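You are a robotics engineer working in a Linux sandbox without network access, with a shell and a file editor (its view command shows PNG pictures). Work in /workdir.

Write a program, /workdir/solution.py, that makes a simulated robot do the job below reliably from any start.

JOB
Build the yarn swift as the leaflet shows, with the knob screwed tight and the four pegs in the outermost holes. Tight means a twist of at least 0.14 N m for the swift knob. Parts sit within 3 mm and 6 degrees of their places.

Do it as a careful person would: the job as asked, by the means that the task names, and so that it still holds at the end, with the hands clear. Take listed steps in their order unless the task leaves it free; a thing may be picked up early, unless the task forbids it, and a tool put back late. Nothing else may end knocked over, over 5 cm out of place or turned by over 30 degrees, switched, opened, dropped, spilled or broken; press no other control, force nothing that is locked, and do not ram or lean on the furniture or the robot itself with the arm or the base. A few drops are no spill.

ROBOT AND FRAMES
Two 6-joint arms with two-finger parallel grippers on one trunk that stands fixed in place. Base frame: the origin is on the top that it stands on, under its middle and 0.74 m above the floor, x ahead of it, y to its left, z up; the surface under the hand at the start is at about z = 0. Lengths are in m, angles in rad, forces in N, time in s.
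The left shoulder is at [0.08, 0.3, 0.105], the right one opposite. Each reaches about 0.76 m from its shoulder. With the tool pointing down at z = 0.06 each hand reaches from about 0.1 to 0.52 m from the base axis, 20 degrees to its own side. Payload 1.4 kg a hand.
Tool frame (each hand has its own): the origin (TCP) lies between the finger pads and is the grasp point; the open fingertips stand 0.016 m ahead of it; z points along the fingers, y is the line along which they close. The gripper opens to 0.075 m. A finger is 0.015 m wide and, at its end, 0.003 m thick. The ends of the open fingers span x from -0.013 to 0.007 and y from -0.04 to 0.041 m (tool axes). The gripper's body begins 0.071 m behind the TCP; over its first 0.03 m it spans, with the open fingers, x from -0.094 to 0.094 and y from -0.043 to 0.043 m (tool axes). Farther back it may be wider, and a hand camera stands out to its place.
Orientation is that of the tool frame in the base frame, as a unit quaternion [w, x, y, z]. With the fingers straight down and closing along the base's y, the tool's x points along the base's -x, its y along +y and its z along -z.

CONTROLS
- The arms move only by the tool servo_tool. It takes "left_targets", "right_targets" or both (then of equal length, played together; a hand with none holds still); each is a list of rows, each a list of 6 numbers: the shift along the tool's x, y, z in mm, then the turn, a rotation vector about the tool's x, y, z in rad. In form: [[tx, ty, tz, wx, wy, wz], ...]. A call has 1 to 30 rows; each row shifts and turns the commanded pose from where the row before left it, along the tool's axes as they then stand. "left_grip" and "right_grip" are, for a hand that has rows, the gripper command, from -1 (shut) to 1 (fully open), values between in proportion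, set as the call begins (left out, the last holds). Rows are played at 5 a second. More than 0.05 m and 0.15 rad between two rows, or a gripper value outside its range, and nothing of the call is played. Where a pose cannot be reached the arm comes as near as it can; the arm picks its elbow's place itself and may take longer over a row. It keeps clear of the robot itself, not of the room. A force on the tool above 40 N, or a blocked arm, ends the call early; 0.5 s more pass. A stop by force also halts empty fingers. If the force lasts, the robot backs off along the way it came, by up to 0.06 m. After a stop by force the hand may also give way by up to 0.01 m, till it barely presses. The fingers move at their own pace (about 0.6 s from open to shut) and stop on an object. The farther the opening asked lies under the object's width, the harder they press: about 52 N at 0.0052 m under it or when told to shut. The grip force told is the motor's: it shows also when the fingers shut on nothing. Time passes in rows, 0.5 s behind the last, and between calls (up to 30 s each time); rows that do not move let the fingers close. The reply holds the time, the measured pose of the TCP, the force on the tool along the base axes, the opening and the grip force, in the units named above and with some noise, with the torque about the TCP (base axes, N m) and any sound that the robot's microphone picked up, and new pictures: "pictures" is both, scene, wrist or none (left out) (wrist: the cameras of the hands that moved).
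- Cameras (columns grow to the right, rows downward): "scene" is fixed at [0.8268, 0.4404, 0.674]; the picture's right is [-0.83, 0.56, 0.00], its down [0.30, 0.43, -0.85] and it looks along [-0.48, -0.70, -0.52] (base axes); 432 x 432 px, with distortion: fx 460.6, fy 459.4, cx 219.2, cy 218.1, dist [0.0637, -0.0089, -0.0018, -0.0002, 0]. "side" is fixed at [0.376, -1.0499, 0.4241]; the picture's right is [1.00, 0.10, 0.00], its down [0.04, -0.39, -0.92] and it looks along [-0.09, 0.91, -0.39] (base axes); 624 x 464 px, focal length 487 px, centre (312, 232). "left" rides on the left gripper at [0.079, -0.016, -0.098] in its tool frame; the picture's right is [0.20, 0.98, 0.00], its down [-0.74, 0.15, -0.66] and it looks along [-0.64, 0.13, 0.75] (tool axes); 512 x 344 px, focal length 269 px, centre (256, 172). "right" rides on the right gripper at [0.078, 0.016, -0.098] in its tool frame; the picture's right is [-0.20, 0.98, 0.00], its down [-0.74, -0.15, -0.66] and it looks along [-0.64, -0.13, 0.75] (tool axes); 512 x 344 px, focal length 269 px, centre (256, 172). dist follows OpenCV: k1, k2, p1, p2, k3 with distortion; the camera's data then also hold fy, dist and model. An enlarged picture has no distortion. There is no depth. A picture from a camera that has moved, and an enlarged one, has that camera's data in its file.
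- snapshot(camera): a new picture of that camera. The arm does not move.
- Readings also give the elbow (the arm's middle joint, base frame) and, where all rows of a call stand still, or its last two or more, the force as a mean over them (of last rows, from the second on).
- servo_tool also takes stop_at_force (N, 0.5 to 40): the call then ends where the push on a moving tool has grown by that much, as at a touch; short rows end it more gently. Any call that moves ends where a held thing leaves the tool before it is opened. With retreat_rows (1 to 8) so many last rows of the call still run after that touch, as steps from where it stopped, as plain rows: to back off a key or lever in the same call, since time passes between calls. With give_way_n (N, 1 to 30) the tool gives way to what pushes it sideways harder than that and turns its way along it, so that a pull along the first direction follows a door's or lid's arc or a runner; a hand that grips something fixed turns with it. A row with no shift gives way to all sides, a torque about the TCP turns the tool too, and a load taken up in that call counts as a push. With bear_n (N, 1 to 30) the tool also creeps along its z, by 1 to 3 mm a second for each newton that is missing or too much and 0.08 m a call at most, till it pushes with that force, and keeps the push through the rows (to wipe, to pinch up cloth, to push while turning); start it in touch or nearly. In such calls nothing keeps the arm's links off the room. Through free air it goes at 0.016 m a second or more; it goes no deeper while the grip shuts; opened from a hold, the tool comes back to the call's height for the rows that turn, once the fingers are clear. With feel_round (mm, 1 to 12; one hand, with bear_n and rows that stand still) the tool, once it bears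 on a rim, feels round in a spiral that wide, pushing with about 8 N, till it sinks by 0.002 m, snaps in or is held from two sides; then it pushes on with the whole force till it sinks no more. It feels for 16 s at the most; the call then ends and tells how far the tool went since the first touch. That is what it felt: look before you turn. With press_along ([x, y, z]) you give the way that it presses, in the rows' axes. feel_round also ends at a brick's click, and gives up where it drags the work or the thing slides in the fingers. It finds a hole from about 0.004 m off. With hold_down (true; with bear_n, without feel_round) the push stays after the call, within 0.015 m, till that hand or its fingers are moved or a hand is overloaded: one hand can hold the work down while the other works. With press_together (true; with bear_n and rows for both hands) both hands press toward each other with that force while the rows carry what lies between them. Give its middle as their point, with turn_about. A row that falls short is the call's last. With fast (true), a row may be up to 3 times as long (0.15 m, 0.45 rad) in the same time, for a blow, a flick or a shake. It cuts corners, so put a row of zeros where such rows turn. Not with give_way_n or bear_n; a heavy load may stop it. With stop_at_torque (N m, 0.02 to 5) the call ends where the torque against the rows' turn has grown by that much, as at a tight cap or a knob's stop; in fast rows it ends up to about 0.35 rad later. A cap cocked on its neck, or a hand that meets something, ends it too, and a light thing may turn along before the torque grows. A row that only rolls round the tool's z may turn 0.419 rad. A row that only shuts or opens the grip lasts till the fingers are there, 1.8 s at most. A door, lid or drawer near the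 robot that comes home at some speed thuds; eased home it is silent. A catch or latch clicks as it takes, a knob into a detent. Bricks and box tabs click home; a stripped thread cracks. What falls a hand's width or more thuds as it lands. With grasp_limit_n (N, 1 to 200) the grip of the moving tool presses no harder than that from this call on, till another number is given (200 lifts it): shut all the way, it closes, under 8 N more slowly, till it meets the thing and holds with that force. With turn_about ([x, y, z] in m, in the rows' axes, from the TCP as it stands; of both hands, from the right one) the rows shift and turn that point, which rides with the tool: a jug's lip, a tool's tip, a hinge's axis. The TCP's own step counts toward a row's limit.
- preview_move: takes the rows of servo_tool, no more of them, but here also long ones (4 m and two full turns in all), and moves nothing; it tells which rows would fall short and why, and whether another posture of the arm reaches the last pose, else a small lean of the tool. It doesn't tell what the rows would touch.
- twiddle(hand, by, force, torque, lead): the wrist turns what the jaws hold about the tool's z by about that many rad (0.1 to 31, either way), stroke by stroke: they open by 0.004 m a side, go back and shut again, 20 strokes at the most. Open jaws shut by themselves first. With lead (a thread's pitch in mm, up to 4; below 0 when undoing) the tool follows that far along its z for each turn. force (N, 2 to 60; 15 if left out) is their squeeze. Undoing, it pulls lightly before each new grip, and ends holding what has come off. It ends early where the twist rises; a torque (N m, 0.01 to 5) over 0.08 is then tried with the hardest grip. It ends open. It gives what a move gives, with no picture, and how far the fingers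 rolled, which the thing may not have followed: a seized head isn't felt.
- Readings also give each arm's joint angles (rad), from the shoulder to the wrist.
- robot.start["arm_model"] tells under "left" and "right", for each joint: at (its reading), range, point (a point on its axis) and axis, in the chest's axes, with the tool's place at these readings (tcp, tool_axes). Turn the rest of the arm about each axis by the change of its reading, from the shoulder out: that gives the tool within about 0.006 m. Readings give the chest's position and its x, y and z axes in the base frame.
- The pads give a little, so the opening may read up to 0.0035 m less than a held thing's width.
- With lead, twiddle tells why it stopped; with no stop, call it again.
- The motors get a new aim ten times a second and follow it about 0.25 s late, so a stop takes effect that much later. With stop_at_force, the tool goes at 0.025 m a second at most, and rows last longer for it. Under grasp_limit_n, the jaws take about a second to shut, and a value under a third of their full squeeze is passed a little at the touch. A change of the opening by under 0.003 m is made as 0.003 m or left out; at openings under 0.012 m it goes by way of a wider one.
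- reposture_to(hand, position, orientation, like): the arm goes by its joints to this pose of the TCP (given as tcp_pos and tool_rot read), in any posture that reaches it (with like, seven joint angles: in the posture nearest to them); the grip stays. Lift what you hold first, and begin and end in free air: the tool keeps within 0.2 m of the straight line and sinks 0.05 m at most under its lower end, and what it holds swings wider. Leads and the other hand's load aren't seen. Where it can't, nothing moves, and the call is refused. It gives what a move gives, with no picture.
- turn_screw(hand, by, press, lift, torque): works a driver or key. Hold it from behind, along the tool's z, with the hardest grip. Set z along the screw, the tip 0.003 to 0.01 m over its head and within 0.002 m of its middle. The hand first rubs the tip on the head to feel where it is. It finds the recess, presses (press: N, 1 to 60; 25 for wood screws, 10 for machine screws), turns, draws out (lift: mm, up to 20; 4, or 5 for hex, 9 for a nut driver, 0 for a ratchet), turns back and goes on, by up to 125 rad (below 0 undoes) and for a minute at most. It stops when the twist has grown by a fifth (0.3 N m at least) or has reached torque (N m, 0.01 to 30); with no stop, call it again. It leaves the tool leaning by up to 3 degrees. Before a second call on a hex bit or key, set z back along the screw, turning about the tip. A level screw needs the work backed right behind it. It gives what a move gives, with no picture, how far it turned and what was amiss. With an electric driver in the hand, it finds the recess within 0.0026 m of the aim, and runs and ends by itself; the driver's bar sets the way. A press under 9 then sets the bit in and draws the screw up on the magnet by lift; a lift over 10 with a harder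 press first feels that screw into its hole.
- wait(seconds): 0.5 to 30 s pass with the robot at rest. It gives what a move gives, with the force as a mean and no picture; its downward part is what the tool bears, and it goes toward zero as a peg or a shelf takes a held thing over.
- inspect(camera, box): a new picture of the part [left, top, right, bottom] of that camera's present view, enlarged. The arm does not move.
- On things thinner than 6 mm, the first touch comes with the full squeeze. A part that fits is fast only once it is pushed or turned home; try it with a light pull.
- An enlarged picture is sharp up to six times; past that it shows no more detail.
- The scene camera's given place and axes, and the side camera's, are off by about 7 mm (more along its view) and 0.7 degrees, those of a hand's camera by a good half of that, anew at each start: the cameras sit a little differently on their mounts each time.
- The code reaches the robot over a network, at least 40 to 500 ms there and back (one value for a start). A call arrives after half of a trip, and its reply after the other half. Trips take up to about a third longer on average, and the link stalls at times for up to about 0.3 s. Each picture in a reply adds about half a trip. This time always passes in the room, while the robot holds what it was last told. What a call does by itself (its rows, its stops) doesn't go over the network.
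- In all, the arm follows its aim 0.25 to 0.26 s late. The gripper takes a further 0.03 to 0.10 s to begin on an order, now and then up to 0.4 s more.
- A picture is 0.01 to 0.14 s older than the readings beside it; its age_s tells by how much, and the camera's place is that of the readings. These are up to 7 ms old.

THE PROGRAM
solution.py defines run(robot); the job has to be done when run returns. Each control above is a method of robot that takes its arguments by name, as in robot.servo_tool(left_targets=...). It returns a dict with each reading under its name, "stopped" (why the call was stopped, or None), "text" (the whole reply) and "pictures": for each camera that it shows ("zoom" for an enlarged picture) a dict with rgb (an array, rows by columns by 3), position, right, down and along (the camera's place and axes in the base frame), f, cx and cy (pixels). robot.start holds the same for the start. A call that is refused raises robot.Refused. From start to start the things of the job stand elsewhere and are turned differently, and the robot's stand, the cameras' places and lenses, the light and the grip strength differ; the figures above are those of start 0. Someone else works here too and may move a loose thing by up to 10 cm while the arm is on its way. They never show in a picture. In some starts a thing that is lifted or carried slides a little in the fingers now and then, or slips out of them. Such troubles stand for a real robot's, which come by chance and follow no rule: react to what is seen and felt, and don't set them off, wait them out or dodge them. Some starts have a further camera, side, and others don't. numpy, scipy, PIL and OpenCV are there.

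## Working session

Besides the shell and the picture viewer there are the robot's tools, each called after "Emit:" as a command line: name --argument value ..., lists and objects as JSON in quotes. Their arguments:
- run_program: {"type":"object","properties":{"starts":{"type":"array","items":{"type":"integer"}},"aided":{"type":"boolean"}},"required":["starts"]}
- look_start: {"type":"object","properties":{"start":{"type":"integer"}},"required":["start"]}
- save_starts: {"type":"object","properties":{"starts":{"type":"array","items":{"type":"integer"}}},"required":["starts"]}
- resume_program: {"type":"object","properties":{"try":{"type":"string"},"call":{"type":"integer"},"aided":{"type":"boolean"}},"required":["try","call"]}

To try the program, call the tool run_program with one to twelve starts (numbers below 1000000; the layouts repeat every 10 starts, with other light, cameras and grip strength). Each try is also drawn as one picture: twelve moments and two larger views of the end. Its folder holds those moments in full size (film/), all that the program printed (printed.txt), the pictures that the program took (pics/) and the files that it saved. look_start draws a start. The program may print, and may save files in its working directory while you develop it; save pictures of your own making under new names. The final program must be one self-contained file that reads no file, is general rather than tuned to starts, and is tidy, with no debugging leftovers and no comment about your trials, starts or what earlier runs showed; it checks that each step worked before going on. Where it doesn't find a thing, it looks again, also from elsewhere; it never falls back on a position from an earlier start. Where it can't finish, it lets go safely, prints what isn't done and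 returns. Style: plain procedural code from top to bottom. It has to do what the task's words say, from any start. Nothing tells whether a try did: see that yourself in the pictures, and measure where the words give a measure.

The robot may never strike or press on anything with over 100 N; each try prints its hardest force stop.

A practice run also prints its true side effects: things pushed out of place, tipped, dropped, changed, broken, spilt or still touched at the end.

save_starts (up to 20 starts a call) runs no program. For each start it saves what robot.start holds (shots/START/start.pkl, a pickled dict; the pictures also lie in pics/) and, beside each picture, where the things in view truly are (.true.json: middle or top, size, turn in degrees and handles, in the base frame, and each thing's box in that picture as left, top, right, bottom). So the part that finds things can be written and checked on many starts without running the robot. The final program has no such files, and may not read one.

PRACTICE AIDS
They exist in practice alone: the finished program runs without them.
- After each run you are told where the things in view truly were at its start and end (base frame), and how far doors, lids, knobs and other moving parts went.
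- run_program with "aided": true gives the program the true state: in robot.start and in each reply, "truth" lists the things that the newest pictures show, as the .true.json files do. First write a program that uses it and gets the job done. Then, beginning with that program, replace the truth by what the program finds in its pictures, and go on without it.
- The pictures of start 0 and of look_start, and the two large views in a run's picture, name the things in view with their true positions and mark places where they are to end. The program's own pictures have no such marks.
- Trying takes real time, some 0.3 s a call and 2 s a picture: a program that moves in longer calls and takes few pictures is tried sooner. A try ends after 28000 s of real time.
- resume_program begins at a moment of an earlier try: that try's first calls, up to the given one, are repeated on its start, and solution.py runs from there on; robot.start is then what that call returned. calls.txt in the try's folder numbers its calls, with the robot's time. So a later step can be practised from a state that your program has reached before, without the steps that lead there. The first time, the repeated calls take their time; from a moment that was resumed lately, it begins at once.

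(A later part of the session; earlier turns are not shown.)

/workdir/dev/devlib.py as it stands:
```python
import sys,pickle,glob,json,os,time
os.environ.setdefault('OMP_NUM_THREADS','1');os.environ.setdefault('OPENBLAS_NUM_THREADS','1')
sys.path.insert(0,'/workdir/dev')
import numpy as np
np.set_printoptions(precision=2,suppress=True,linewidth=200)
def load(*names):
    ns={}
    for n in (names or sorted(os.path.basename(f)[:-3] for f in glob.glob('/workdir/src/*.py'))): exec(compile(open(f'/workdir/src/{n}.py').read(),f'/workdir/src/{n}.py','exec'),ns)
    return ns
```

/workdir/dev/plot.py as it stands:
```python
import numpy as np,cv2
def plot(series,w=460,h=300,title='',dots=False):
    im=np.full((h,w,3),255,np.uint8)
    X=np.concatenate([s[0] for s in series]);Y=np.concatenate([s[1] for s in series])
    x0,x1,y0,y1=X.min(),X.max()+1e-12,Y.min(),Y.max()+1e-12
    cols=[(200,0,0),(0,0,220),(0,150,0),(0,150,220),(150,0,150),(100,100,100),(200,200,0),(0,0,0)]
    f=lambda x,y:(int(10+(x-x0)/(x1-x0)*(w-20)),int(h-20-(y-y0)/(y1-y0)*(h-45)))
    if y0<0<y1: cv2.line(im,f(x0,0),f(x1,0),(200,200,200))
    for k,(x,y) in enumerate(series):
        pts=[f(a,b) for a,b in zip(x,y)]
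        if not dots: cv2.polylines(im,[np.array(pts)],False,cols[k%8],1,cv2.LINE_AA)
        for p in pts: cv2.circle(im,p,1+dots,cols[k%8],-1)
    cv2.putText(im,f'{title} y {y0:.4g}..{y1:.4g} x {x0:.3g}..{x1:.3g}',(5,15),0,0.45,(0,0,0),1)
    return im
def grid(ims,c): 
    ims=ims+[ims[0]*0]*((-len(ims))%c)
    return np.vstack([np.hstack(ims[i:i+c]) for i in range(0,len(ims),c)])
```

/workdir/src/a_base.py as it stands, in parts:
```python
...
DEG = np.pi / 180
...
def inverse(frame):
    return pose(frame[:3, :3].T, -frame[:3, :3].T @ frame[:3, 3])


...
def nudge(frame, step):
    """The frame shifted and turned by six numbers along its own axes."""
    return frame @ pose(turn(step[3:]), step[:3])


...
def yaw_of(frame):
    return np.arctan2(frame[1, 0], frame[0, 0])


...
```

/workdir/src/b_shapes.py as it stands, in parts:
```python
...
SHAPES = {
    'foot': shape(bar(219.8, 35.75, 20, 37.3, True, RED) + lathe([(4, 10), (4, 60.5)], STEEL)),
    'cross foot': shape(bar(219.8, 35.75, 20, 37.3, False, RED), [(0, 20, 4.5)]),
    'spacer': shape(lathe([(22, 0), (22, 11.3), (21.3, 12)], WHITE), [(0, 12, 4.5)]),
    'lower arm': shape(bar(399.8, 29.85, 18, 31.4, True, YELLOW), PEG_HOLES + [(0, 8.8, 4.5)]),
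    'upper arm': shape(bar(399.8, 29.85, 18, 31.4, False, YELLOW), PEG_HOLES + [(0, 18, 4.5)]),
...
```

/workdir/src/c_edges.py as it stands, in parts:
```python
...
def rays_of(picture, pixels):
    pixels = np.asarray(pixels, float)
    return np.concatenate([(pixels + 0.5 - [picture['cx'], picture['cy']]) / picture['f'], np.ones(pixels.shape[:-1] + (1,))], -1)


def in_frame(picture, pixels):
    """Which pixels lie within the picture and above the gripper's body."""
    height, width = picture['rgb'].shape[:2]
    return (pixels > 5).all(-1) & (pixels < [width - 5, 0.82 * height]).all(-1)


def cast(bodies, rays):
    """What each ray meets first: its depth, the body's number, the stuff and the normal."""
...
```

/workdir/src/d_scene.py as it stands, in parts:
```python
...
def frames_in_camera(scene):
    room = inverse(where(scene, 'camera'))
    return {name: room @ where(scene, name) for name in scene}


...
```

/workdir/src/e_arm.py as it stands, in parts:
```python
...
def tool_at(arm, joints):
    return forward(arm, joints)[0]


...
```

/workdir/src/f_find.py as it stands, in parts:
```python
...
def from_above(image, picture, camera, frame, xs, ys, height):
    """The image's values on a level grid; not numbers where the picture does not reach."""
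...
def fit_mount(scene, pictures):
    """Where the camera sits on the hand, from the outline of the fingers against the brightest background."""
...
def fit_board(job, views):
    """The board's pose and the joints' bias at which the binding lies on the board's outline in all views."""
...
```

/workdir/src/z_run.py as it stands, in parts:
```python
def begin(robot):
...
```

Emit:
run_program --starts '[1,2,3,5,6,9,13,15,17,19]' --aided true

```text
start 1: the program ran to its end; ended at 31 s after 16 calls; force stops 0; side effects: none; picture: runs/007_start1/film.png
truly, at the start (base frame, m): swift foot middle [0.233, -0.35, 0.038], turned 90.0 degrees; cross foot middle [0.258, -0.59, 0.018], turned -180.0 degrees; nylon spacer middle [0.178, -0.515, 0.014], turned -90.0 degrees; swift arm middle [0.363, -0.335, 0.017], turned 90.0 degrees; swift arm middle [0.426, -0.335, 0.017], turned 90.0 degrees; yarn peg middle [0.388, -0.075, 0.056], turned -90.0 degrees; yarn peg middle [0.333, -0.075, 0.056], turned -90.0 degrees; yarn peg middle [0.278, -0.075, 0.056], turned -90.0 degrees; yarn peg middle [0.223, -0.075, 0.056], turned -90.0 degrees; swift knob middle [0.208, -0.175, 0.02], turned -90.0 degrees; swift parts board middle [0.288, -0.35, 0.013], turned 90.0 degrees
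truly, at the end (base frame, m): swift foot middle [0.233, -0.35, 0.038], turned 90.0 degrees; cross foot middle [0.258, -0.59, 0.018], turned -180.0 degrees; nylon spacer middle [0.178, -0.515, 0.014], turned -90.0 degrees; swift arm middle [0.363, -0.335, 0.017], turned 90.0 degrees; swift arm middle [0.426, -0.335, 0.017], turned 90.0 degrees; yarn peg middle [0.388, -0.075, 0.056], turned -90.0 degrees; yarn peg middle [0.333, -0.075, 0.056], turned -90.0 degrees; yarn peg middle [0.278, -0.075, 0.056], turned -90.0 degrees; yarn peg middle [0.223, -0.075, 0.056], turned -90.0 degrees; swift knob middle [0.208, -0.175, 0.02], turned -90.0 degrees; swift parts board middle [0.288, -0.35, 0.013], turned 90.0 degrees; yarn swift leaflet middle [-0.14, -0.317, 0.133], turned 96.0 degrees; red napkin middle [0.155, -0.774, 0.022], its own corners [[0.244, -0.859, 0.019], [0.245, -0.694, 0.004], [0.076, -0.693, 0.031], [0.08, -0.859, 0.039]], 42% lying open; napkin tray middle [0.073, -0.775, 0.02], turned 90.0 degrees; blue napkin middle [-0.01, -0.777, 0.021], its own corners [[0.064, -0.859, 0.004], [0.067, -0.695, 0.042], [-0.095, -0.691, 0.029], [-0.075, -0.859, 0.004]], 40% lying open
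[ -0.6   5.9 -17.2  -2.1  -4.7   2.3] [ 5.4 -2.3 -5.6  0.2  0.6  0.7]

start 2: the program ran to its end; ended at 31 s after 16 calls; force stops 0; side effects: none; picture: runs/007_start2/film.png
truly, at the start (base frame, m): swift foot middle [0.233, -0.3, 0.038], turned 90.0 degrees; cross foot middle [0.258, -0.54, 0.018], turned -180.0 degrees; nylon spacer middle [0.178, -0.465, 0.014], turned -90.0 degrees; swift arm middle [0.363, -0.285, 0.017], turned 90.0 degrees; swift arm middle [0.426, -0.285, 0.017], turned 90.0 degrees; yarn peg middle [0.388, -0.025, 0.056], turned -90.0 degrees; yarn peg middle [0.333, -0.025, 0.056], turned -90.0 degrees; yarn peg middle [0.278, -0.025, 0.056], turned -90.0 degrees; yarn peg middle [0.223, -0.025, 0.056], turned -90.0 degrees; swift knob middle [0.208, -0.125, 0.02], turned -90.0 degrees; swift parts board middle [0.288, -0.3, 0.013], turned 90.0 degrees; crate sign middle [0.179, 0.09, -0.203], turned 90.0 degrees; cross wall middle [0.211, -0.07, -0.217], turned 90.0 degrees
truly, at the end (base frame, m): swift foot middle [0.233, -0.3, 0.038], turned 90.0 degrees; cross foot middle [0.258, -0.54, 0.018], turned -180.0 degrees; nylon spacer middle [0.178, -0.465, 0.014], turned -90.0 degrees; swift arm middle [0.363, -0.285, 0.017], turned 90.0 degrees; swift arm middle [0.426, -0.285, 0.017], turned 90.0 degrees; yarn peg middle [0.388, -0.025, 0.056], turned -90.0 degrees; yarn peg middle [0.333, -0.025, 0.056], turned -90.0 degrees; yarn peg middle [0.278, -0.025, 0.056], turned -90.0 degrees; yarn peg middle [0.223, -0.025, 0.056], turned -90.0 degrees; swift knob middle [0.208, -0.125, 0.02], turned -90.0 degrees; swift parts board middle [0.288, -0.3, 0.013], turned 90.0 degrees; yarn swift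 leaflet middle [-0.143, -0.288, 0.133], turned 98.0 degrees; red napkin middle [0.155, -0.724, 0.022], its own corners [[0.244, -0.809, 0.019], [0.245, -0.644, 0.004], [0.076, -0.643, 0.031], [0.08, -0.809, 0.039]], 42% lying open; napkin tray middle [0.073, -0.725, 0.02], turned 90.0 degrees; blue napkin middle [-0.01, -0.727, 0.021], its own corners [[0.064, -0.809, 0.004], [0.067, -0.645, 0.042], [-0.095, -0.641, 0.029], [-0.075, -0.809, 0.004]], 40% lying open; mast knob middle [0.168, -0.43, -0.244], turned -90.0 degrees
[11.2 -5.   0.1 -5.6  8.3  5.8] [-1.7  0.7 -1.6  0.   1.8  0. ]

start 3: the program ran to its end; ended at 34 s after 16 calls; force stops 0; side effects: none; picture: runs/007_start3/film.png
truly, at the start (base frame, m): swift foot middle [0.233, -0.35, 0.038], turned 90.0 degrees; cross foot middle [0.258, -0.59, 0.018], turned 180.0 degrees; nylon spacer middle [0.178, -0.515, 0.014], turned -90.0 degrees; swift arm middle [0.363, -0.335, 0.017], turned 90.0 degrees; swift arm middle [0.426, -0.335, 0.017], turned 90.0 degrees; yarn peg middle [0.388, -0.075, 0.056], turned -90.0 degrees; yarn peg middle [0.333, -0.075, 0.056], turned -90.0 degrees; yarn peg middle [0.278, -0.075, 0.056], turned -90.0 degrees; yarn peg middle [0.223, -0.075, 0.056], turned -90.0 degrees; swift knob middle [0.208, -0.175, 0.02], turned -90.0 degrees; swift parts board middle [0.288, -0.35, 0.013], turned 90.0 degrees
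truly, at the end (base frame, m): swift foot middle [0.233, -0.35, 0.038], turned 90.0 degrees; cross foot middle [0.258, -0.59, 0.018], turned 180.0 degrees; nylon spacer middle [0.178, -0.515, 0.014], turned -90.0 degrees; swift arm middle [0.363, -0.335, 0.017], turned 90.0 degrees; swift arm middle [0.426, -0.335, 0.017], turned 90.0 degrees; yarn peg middle [0.388, -0.075, 0.056], turned -90.0 degrees; yarn peg middle [0.333, -0.075, 0.056], turned -90.0 degrees; yarn peg middle [0.278, -0.075, 0.056], turned -90.0 degrees; yarn peg middle [0.223, -0.075, 0.056], turned -90.0 degrees; swift knob middle [0.208, -0.175, 0.02], turned -90.0 degrees; swift parts board middle [0.288, -0.35, 0.013], turned 90.0 degrees; yarn swift leaflet middle [-0.143, -0.297, 0.133], turned 96.0 degrees; red napkin middle [0.155, -0.774, 0.022], its own corners [[0.244, -0.859, 0.019], [0.245, -0.694, 0.004], [0.076, -0.693, 0.031], [0.08, -0.859, 0.039]], 42% lying open; napkin tray middle [0.073, -0.775, 0.02], turned 90.0 degrees; blue napkin middle [-0.01, -0.777, 0.021], its own corners [[0.064, -0.859, 0.004], [0.067, -0.695, 0.042], [-0.095, -0.691, 0.029], [-0.075, -0.859, 0.004]], 40% lying open
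[-4.4 -3.1  0.5  4.4 -3.6 10. ] [ 1.1  2.8 -6.7 -0.7  0.  -1.1]

start 5: the program ran to its end; ended at 37 s after 16 calls; force stops 0; side effects: none; picture: runs/007_start5/film.png
truly, at the start (base frame, m): swift foot middle [0.233, -0.3, 0.038], turned 90.0 degrees; cross foot middle [0.258, -0.54, 0.018], turned 180.0 degrees; nylon spacer middle [0.178, -0.465, 0.014], turned -90.0 degrees; swift arm middle [0.363, -0.285, 0.017], turned 90.0 degrees; swift arm middle [0.426, -0.285, 0.017], turned 90.0 degrees; yarn peg middle [0.388, -0.025, 0.056], turned -90.0 degrees; yarn peg middle [0.333, -0.025, 0.056], turned -90.0 degrees; yarn peg middle [0.278, -0.025, 0.056], turned -90.0 degrees; yarn peg middle [0.223, -0.025, 0.056], turned -90.0 degrees; swift knob middle [0.208, -0.125, 0.02], turned -90.0 degrees; swift parts board middle [0.288, -0.3, 0.013], turned 90.0 degrees
truly, at the end (base frame, m): swift foot middle [0.233, -0.3, 0.038], turned 90.0 degrees; cross foot middle [0.258, -0.54, 0.018], turned 180.0 degrees; nylon spacer middle [0.178, -0.465, 0.014], turned -90.0 degrees; swift arm middle [0.363, -0.285, 0.017], turned 90.0 degrees; swift arm middle [0.426, -0.285, 0.017], turned 90.0 degrees; yarn peg middle [0.388, -0.025, 0.056], turned -90.0 degrees; yarn peg middle [0.333, -0.025, 0.056], turned -90.0 degrees; yarn peg middle [0.278, -0.025, 0.056], turned -90.0 degrees; yarn peg middle [0.223, -0.025, 0.056], turned -90.0 degrees; swift knob middle [0.208, -0.125, 0.02], turned -90.0 degrees; swift parts board middle [0.288, -0.3, 0.013], turned 90.0 degrees; yarn swift leaflet middle [-0.142, -0.312, 0.133], turned 91.0 degrees; red napkin middle [0.155, -0.724, 0.022], its own corners [[0.244, -0.809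, 0.019], [0.245, -0.644, 0.004], [0.076, -0.643, 0.031], [0.08, -0.809, 0.039]], 42% lying open; napkin tray middle [0.073, -0.725, 0.02], turned 90.0 degrees; blue napkin middle [-0.01, -0.727, 0.021], its own corners [[0.064, -0.809, 0.004], [0.067, -0.645, 0.042], [-0.095, -0.641, 0.029], [-0.075, -0.809, 0.004]], 40% lying open
[ 0.5  5.1  0.3  0.8  0.7 18.1] [ 2.1 -0.8 -0.4 -0.3  0.7  0. ]

start 6: the program ran to its end; ended at 33 s after 16 calls; force stops 0; side effects: none; picture: runs/007_start6/film.png
truly, at the start (base frame, m): swift foot middle [0.233, -0.35, 0.038], turned 90.0 degrees; cross foot middle [0.258, -0.59, 0.018], turned -180.0 degrees; nylon spacer middle [0.178, -0.515, 0.014], turned -90.0 degrees; swift arm middle [0.363, -0.335, 0.017], turned 90.0 degrees; swift arm middle [0.426, -0.335, 0.017], turned 90.0 degrees; yarn peg middle [0.388, -0.075, 0.056], turned -90.0 degrees; yarn peg middle [0.333, -0.075, 0.056], turned -90.0 degrees; yarn peg middle [0.278, -0.075, 0.056], turned -90.0 degrees; yarn peg middle [0.223, -0.075, 0.056], turned -90.0 degrees; swift knob middle [0.208, -0.175, 0.02], turned -90.0 degrees; swift parts board middle [0.288, -0.35, 0.013], turned 90.0 degrees
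truly, at the end (base frame, m): swift foot middle [0.233, -0.35, 0.038], turned 90.0 degrees; cross foot middle [0.258, -0.59, 0.018], turned -180.0 degrees; nylon spacer middle [0.178, -0.515, 0.014], turned -90.0 degrees; swift arm middle [0.363, -0.335, 0.017], turned 90.0 degrees; swift arm middle [0.426, -0.335, 0.017], turned 90.0 degrees; yarn peg middle [0.388, -0.075, 0.056], turned -90.0 degrees; yarn peg middle [0.333, -0.075, 0.056], turned -90.0 degrees; yarn peg middle [0.278, -0.075, 0.056], turned -90.0 degrees; yarn peg middle [0.223, -0.075, 0.056], turned -90.0 degrees; swift knob middle [0.208, -0.175, 0.02], turned -90.0 degrees; swift parts board middle [0.288, -0.35, 0.013], turned 90.0 degrees; yarn swift leaflet middle [-0.141, -0.301, 0.133], turned 92.0 degrees; red napkin middle [0.155, -0.774, 0.022], its own corners [[0.244, -0.859, 0.019], [0.245, -0.694, 0.004], [0.076, -0.693, 0.031], [0.08, -0.859, 0.039]], 42% lying open; napkin tray middle [0.073, -0.775, 0.02], turned 90.0 degrees; blue napkin middle [-0.01, -0.777, 0.021], its own corners [[0.064, -0.859, 0.004], [0.067, -0.695, 0.042], [-0.095, -0.691, 0.029], [-0.075, -0.859, 0.004]], 40% lying open
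[ -0.  -12.   -6.3   7.6   7.9  16.1] [ 0.8  0.8 -4.2 -0.7  0.3 -1.6]

start 9: the program ran to its end; ended at 34 s after 16 calls; force stops 0; side effects: none; picture: runs/007_start9/film.png
truly, at the start (base frame, m): swift foot middle [0.233, -0.35, 0.038], turned 90.0 degrees; cross foot middle [0.258, -0.59, 0.018], turned -180.0 degrees; nylon spacer middle [0.178, -0.515, 0.014], turned -90.0 degrees; swift arm middle [0.363, -0.335, 0.017], turned 90.0 degrees; swift arm middle [0.426, -0.335, 0.017], turned 90.0 degrees; yarn peg middle [0.388, -0.075, 0.056], turned -90.0 degrees; yarn peg middle [0.333, -0.075, 0.056], turned -90.0 degrees; yarn peg middle [0.278, -0.075, 0.056], turned -90.0 degrees; yarn peg middle [0.223, -0.075, 0.056], turned -90.0 degrees; swift knob middle [0.208, -0.175, 0.02], turned -90.0 degrees; swift parts board middle [0.288, -0.35, 0.013], turned 90.0 degrees
truly, at the end (base frame, m): swift foot middle [0.233, -0.35, 0.038], turned 90.0 degrees; cross foot middle [0.258, -0.59, 0.018], turned -180.0 degrees; nylon spacer middle [0.178, -0.515, 0.014], turned -90.0 degrees; swift arm middle [0.363, -0.335, 0.017], turned 90.0 degrees; swift arm middle [0.426, -0.335, 0.017], turned 90.0 degrees; yarn peg middle [0.388, -0.075, 0.056], turned -90.0 degrees; yarn peg middle [0.333, -0.075, 0.056], turned -90.0 degrees; yarn peg middle [0.278, -0.075, 0.056], turned -90.0 degrees; yarn peg middle [0.223, -0.075, 0.056], turned -90.0 degrees; swift knob middle [0.208, -0.175, 0.02], turned -90.0 degrees; swift parts board middle [0.288, -0.35, 0.013], turned 90.0 degrees; yarn swift leaflet middle [-0.139, -0.279, 0.133], turned 88.0 degrees; red napkin middle [0.155, -0.774, 0.022], its own corners [[0.244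, -0.859, 0.019], [0.245, -0.694, 0.004], [0.076, -0.693, 0.031], [0.08, -0.859, 0.039]], 42% lying open; napkin tray middle [0.073, -0.775, 0.02], turned 90.0 degrees; blue napkin middle [-0.01, -0.777, 0.021], its own corners [[0.064, -0.859, 0.004], [0.067, -0.695, 0.042], [-0.095, -0.691, 0.029], [-0.075, -0.859, 0.004]], 40% lying open
[ -2.5   9.3  -5.8   2.5  10.  -11.1] [ 3.8 -0.  -3.7  0.4  1.3  0. ]

start 13: the program ran to its end; ended at 31 s after 16 calls; force stops 0; side effects: none; picture: runs/007_start13/film.png
truly, at the start (base frame, m): swift foot middle [0.233, -0.35, 0.038], turned 90.0 degrees; cross foot middle [0.258, -0.59, 0.018], turned 180.0 degrees; nylon spacer middle [0.178, -0.515, 0.014], turned -90.0 degrees; swift arm middle [0.363, -0.335, 0.017], turned 90.0 degrees; swift arm middle [0.426, -0.335, 0.017], turned 90.0 degrees; yarn peg middle [0.388, -0.075, 0.056], turned -90.0 degrees; yarn peg middle [0.333, -0.075, 0.056], turned -90.0 degrees; yarn peg middle [0.278, -0.075, 0.056], turned -90.0 degrees; yarn peg middle [0.223, -0.075, 0.056], turned -90.0 degrees; swift knob middle [0.208, -0.175, 0.02], turned -90.0 degrees; swift parts board middle [0.288, -0.35, 0.013], turned 90.0 degrees
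truly, at the end (base frame, m): swift foot middle [0.233, -0.35, 0.038], turned 90.0 degrees; cross foot middle [0.258, -0.59, 0.018], turned 180.0 degrees; nylon spacer middle [0.178, -0.515, 0.014], turned -90.0 degrees; swift arm middle [0.363, -0.335, 0.017], turned 90.0 degrees; swift arm middle [0.426, -0.335, 0.017], turned 90.0 degrees; yarn peg middle [0.388, -0.075, 0.056], turned -90.0 degrees; yarn peg middle [0.333, -0.075, 0.056], turned -90.0 degrees; yarn peg middle [0.278, -0.075, 0.056], turned -90.0 degrees; yarn peg middle [0.223, -0.075, 0.056], turned -90.0 degrees; swift knob middle [0.208, -0.175, 0.02], turned -90.0 degrees; swift parts board middle [0.288, -0.35, 0.013], turned 90.0 degrees; yarn swift leaflet middle [-0.143, -0.297, 0.133], turned 96.0 degrees; red napkin middle [0.155, -0.774, 0.022], its own corners [[0.244, -0.859, 0.019], [0.245, -0.694, 0.004], [0.076, -0.693, 0.031], [0.08, -0.859, 0.039]], 42% lying open; napkin tray middle [0.073, -0.775, 0.02], turned 90.0 degrees; blue napkin middle [-0.01, -0.777, 0.021], its own corners [[0.064, -0.859, 0.004], [0.067, -0.695, 0.042], [-0.095, -0.691, 0.029], [-0.075, -0.859, 0.004]], 40% lying open
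[ 6.4  4.4  4.5  6.3  5.3 16.8] [ 2.3 -2.   0.5  0.   2.2  5. ]

start 15: the program ran to its end; ended at 31 s after 16 calls; force stops 0; side effects: none; picture: runs/007_start15/film.png
truly, at the start (base frame, m): swift foot middle [0.233, -0.3, 0.038], turned 90.0 degrees; cross foot middle [0.258, -0.54, 0.018], turned 180.0 degrees; nylon spacer middle [0.178, -0.465, 0.014], turned -90.0 degrees; swift arm middle [0.363, -0.285, 0.017], turned 90.0 degrees; swift arm middle [0.426, -0.285, 0.017], turned 90.0 degrees; yarn peg middle [0.388, -0.025, 0.056], turned -90.0 degrees; yarn peg middle [0.333, -0.025, 0.056], turned -90.0 degrees; yarn peg middle [0.278, -0.025, 0.056], turned -90.0 degrees; yarn peg middle [0.223, -0.025, 0.056], turned -90.0 degrees; swift knob middle [0.208, -0.125, 0.02], turned -90.0 degrees; swift parts board middle [0.288, -0.3, 0.013], turned 90.0 degrees
truly, at the end (base frame, m): swift foot middle [0.233, -0.3, 0.038], turned 90.0 degrees; cross foot middle [0.258, -0.54, 0.018], turned 180.0 degrees; nylon spacer middle [0.178, -0.465, 0.014], turned -90.0 degrees; swift arm middle [0.363, -0.285, 0.017], turned 90.0 degrees; swift arm middle [0.426, -0.285, 0.017], turned 90.0 degrees; yarn peg middle [0.388, -0.025, 0.056], turned -90.0 degrees; yarn peg middle [0.333, -0.025, 0.056], turned -90.0 degrees; yarn peg middle [0.278, -0.025, 0.056], turned -90.0 degrees; yarn peg middle [0.223, -0.025, 0.056], turned -90.0 degrees; swift knob middle [0.208, -0.125, 0.02], turned -90.0 degrees; swift parts board middle [0.288, -0.3, 0.013], turned 90.0 degrees; yarn swift leaflet middle [-0.142, -0.312, 0.133], turned 91.0 degrees; red napkin middle [0.155, -0.724, 0.022], its own corners [[0.244, -0.809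, 0.019], [0.245, -0.644, 0.004], [0.076, -0.643, 0.031], [0.08, -0.809, 0.039]], 42% lying open; napkin tray middle [0.073, -0.725, 0.02], turned 90.0 degrees; blue napkin middle [-0.01, -0.727, 0.021], its own corners [[0.064, -0.809, 0.004], [0.067, -0.645, 0.042], [-0.095, -0.641, 0.029], [-0.075, -0.809, 0.004]], 40% lying open
[ 4.2  1.2  1.8 -1.6  7.1 21.1] [-1.  -1.9 -2.3  0.  -1.1  4.4]

start 17: the program ran to its end; ended at 32 s after 16 calls; force stops 0; side effects: none; picture: runs/007_start17/film.png
truly, at the start (base frame, m): swift foot middle [0.233, -0.3, 0.038], turned 90.0 degrees; cross foot middle [0.258, -0.54, 0.018], turned 180.0 degrees; nylon spacer middle [0.178, -0.465, 0.014], turned -90.0 degrees; swift arm middle [0.363, -0.285, 0.017], turned 90.0 degrees; swift arm middle [0.426, -0.285, 0.017], turned 90.0 degrees; yarn peg middle [0.388, -0.025, 0.056], turned -90.0 degrees; yarn peg middle [0.333, -0.025, 0.056], turned -90.0 degrees; yarn peg middle [0.278, -0.025, 0.056], turned -90.0 degrees; yarn peg middle [0.223, -0.025, 0.056], turned -90.0 degrees; swift knob middle [0.208, -0.125, 0.02], turned -90.0 degrees; swift parts board middle [0.288, -0.3, 0.013], turned 90.0 degrees
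truly, at the end (base frame, m): swift foot middle [0.26, -0.344, 0.038], turned 90.0 degrees; cross foot middle [0.258, -0.54, 0.018], turned -180.0 degrees; nylon spacer middle [0.178, -0.465, 0.014], turned -90.0 degrees; swift arm middle [0.363, -0.285, 0.017], turned 90.0 degrees; swift arm middle [0.426, -0.285, 0.017], turned 90.0 degrees; yarn peg middle [0.388, -0.025, 0.056], turned -90.0 degrees; yarn peg middle [0.333, -0.025, 0.056], turned -90.0 degrees; yarn peg middle [0.278, -0.025, 0.056], turned -90.0 degrees; yarn peg middle [0.223, -0.025, 0.056], turned -90.0 degrees; swift knob middle [0.208, -0.125, 0.02], turned -90.0 degrees; swift parts board middle [0.288, -0.3, 0.013], turned 90.0 degrees; yarn swift leaflet middle [-0.137, -0.278, 0.133], turned 82.0 degrees; red napkin middle [0.155, -0.724, 0.022], its own corners [[0.244, -0.809, 0.019], [0.245, -0.644, 0.004], [0.076, -0.643, 0.031], [0.08, -0.809, 0.039]], 42% lying open; napkin tray middle [0.073, -0.725, 0.02], turned 90.0 degrees; blue napkin middle [-0.01, -0.727, 0.021], its own corners [[0.064, -0.809, 0.004], [0.067, -0.645, 0.042], [-0.095, -0.641, 0.029], [-0.075, -0.809, 0.004]], 40% lying open
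[-8.3 -1.5 -9.   0.7 -2.6  4.4] [-1.3  0.  -2.  -0.3  0.9  0. ]

start 19: the program ran to its end; ended at 30 s after 16 calls; force stops 0; side effects: none; picture: runs/007_start19/film.png
truly, at the start (base frame, m): swift foot middle [0.233, -0.35, 0.038], turned 90.0 degrees; cross foot middle [0.258, -0.59, 0.018], turned -180.0 degrees; nylon spacer middle [0.178, -0.515, 0.014], turned -90.0 degrees; swift arm middle [0.363, -0.335, 0.017], turned 90.0 degrees; swift arm middle [0.426, -0.335, 0.017], turned 90.0 degrees; yarn peg middle [0.388, -0.075, 0.056], turned -90.0 degrees; yarn peg middle [0.333, -0.075, 0.056], turned -90.0 degrees; yarn peg middle [0.278, -0.075, 0.056], turned -90.0 degrees; yarn peg middle [0.223, -0.075, 0.056], turned -90.0 degrees; swift knob middle [0.208, -0.175, 0.02], turned -90.0 degrees; swift parts board middle [0.288, -0.35, 0.013], turned 90.0 degrees
truly, at the end (base frame, m): swift foot middle [0.233, -0.35, 0.038], turned 90.0 degrees; cross foot middle [0.258, -0.59, 0.018], turned -180.0 degrees; nylon spacer middle [0.178, -0.515, 0.014], turned -90.0 degrees; swift arm middle [0.363, -0.335, 0.017], turned 90.0 degrees; swift arm middle [0.426, -0.335, 0.017], turned 90.0 degrees; yarn peg middle [0.388, -0.075, 0.056], turned -90.0 degrees; yarn peg middle [0.333, -0.075, 0.056], turned -90.0 degrees; yarn peg middle [0.278, -0.075, 0.056], turned -90.0 degrees; yarn peg middle [0.223, -0.075, 0.056], turned -90.0 degrees; swift knob middle [0.208, -0.175, 0.02], turned -90.0 degrees; swift parts board middle [0.288, -0.35, 0.013], turned 90.0 degrees; yarn swift leaflet middle [-0.139, -0.279, 0.133], turned 88.0 degrees; red napkin middle [0.155, -0.774, 0.022], its own corners [[0.244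, -0.859, 0.019], [0.245, -0.694, 0.004], [0.076, -0.693, 0.031], [0.08, -0.859, 0.039]], 42% lying open; napkin tray middle [0.073, -0.775, 0.02], turned 90.0 degrees; blue napkin middle [-0.01, -0.777, 0.021], its own corners [[0.064, -0.859, 0.004], [0.067, -0.695, 0.042], [-0.095, -0.691, 0.029], [-0.075, -0.859, 0.004]], 40% lying open
[ 0.5 -0.4 -1.4  0.7 10.7 -8. ] [ 1.1 -5.5  4.6 -6.7  2.2  0.9]
```

```bash
cd /workdir && cat > dev/t7.py <<'E'
from devlib import *
NS=load();globals().update(NS)
from plot import grid
offm=pickle.load(open('dev/off.pkl','rb'))
ims=[];out={}
for s in (1,2,3,5,6,9,13,15,17,19):
    st,views=pickle.load(open(f'runs/007_start{s}/survey.pkl','rb'))
    job=begin(SimpleNamespace(start=st));X=job.scene['camera'].pose;t=time.time()
    M=fit_mount(job.scene,[v.picture for v in views]);job.scene['camera'].pose=job.scene['camera'].expected=M
    Xs=inverse(nudge(np.eye(4),offm[s]))@X
    print(s,'mount',(inverse(M)[:3,3]-inverse(X)[:3,3])*1000,'old',(inverse(Xs)[:3,3]-inverse(X)[:3,3])*1000,round(time.time()-t,1),end=' ');t=time.time()
    B,bias=fit_board(job,views);print(B[:2,3]*1000,round(yaw_of(B)/DEG,1),bias/DEG,round(time.time()-t,1))
    job.scene['board'].pose=job.scene['board'].expected=B;job.bias=bias
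    xs,ys=np.arange(-.36,.36,.002),np.arange(-.2,.2,.002);L=[]
    for v in views:
        v.camera=tool_at(job.arm,v.joints+bias)@M
        im=v.picture['rgb'].astype(np.float32);px=np.stack(np.meshgrid(np.arange(512),np.arange(344)),-1)
        fr=frames_in_camera(job.scene);hit=cast([(SHAPES[n],fr[n]) for n in ('finger -','finger +')],rays_of(v.picture,px.reshape(-1,2)))[1].reshape(344,512)>=0
        im[cv2.dilate(hit.astype(np.uint8),np.ones((9,9)))>0]=np.nan;im[~in_frame(v.picture,px)]=np.nan
        L.append(from_above(im,v.picture,v.camera,B,xs,ys,0.027))
    m=np.nan_to_num(np.nanmean(L,0)).astype(np.uint8)[:,:,::-1];ims.append(cv2.resize(m,None,fx=1.5,fy=1.5))
    out[s]=(job.scene,job.arm,job.bias,views)
cv2.imwrite('pics/a.png',grid(ims,3));pickle.dump(out,open('dev/surv.pkl','wb'))
cv2.imwrite('pics/b.png',grid([v.picture['rgb'][:,:,::-1] for s in (1,3) for v in out[s][3]],4))
E
python dev/t7.py 2>&1 | grep -v -i warn
```

```text
  m=np.nan_to_num(np.nanmean(L,0)).astype(np.uint8)[:,:,::-1];ims.append(cv2.resize(m,None,fx=1.5,fy=1.5))
1 mount [ 2.01 -1.99 -1.53] old [ 2.17 -1.65 -2.69] 0.1 [ 265.59 -349.48] 89.9 [ 0.03  0.03  1.32  3.93 -0.81 -2.31] 0.3
2 mount [-0.04 -1.05 -1.04] old [-0.2  -1.11 -1.19] 0.1 [ 282.13 -299.65] 89.8 [-0.01 -1.09  0.71  0.53  0.37  2.42] 0.2
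3 mount [ 1.45  1.62 -0.1 ] old [ 1.18  2.63 -2.95] 0.1 [ 290.22 -350.15] 90.0 [ 0.03 -0.32  0.64 -1.5  -0.16 -0.31] 0.2
5 mount [-4.36  0.07 -0.51] old [-4.29 -0.22 -0.68] 0.1 [ 289.5  -305.62] 89.3 [ 0.13 -0.63  0.3  -0.94  1.54 -0.75] 0.3
6 mount [2.48 3.13 3.09] old [2.46 2.8  4.  ] 0.1 [ 294.96 -353.37] 89.8 [ 0.06 -0.24 -0.38 -1.6   0.88 -1.68] 0.2
9 mount [-2.79  1.68  0.53] old [-2.54  2.59 -3.43] 0.1 [ 280.46 -353.13] 90.0 [ 0.   -0.3   1.75 -0.37  0.3  -1.83] 0.2
13 mount [-1.08 -0.35 -0.31] old [ 2.84 -2.94 -4.83] 0.1 [ 290.15 -349.93] 90.4 [-0.03 -0.32  2.   -3.72  0.27  0.21] 0.2
15 mount [ 2.41 -1.31 -0.43] old [ 2.18 -1.37 -0.31] 0.1 [ 289.99 -304.71] 89.3 [ 0.16 -0.4   0.08 -0.73  1.12 -0.06] 0.2
17 mount [-3.82  2.03  1.58] old [-3.86  1.27  4.  ] 0.1 [ 279.8  -304.22] 89.6 [ 0.05 -0.9   0.71  1.56  0.06 -3.24] 0.2
19 mount [ 0.45  0.33 -0.7 ] old [ 0.44  0.2  -0.46] 0.0 [ 280.21 -353.19] 90.0 [ 0.01 -0.52  0.79  0.82  0.21 -1.64] 0.2
```

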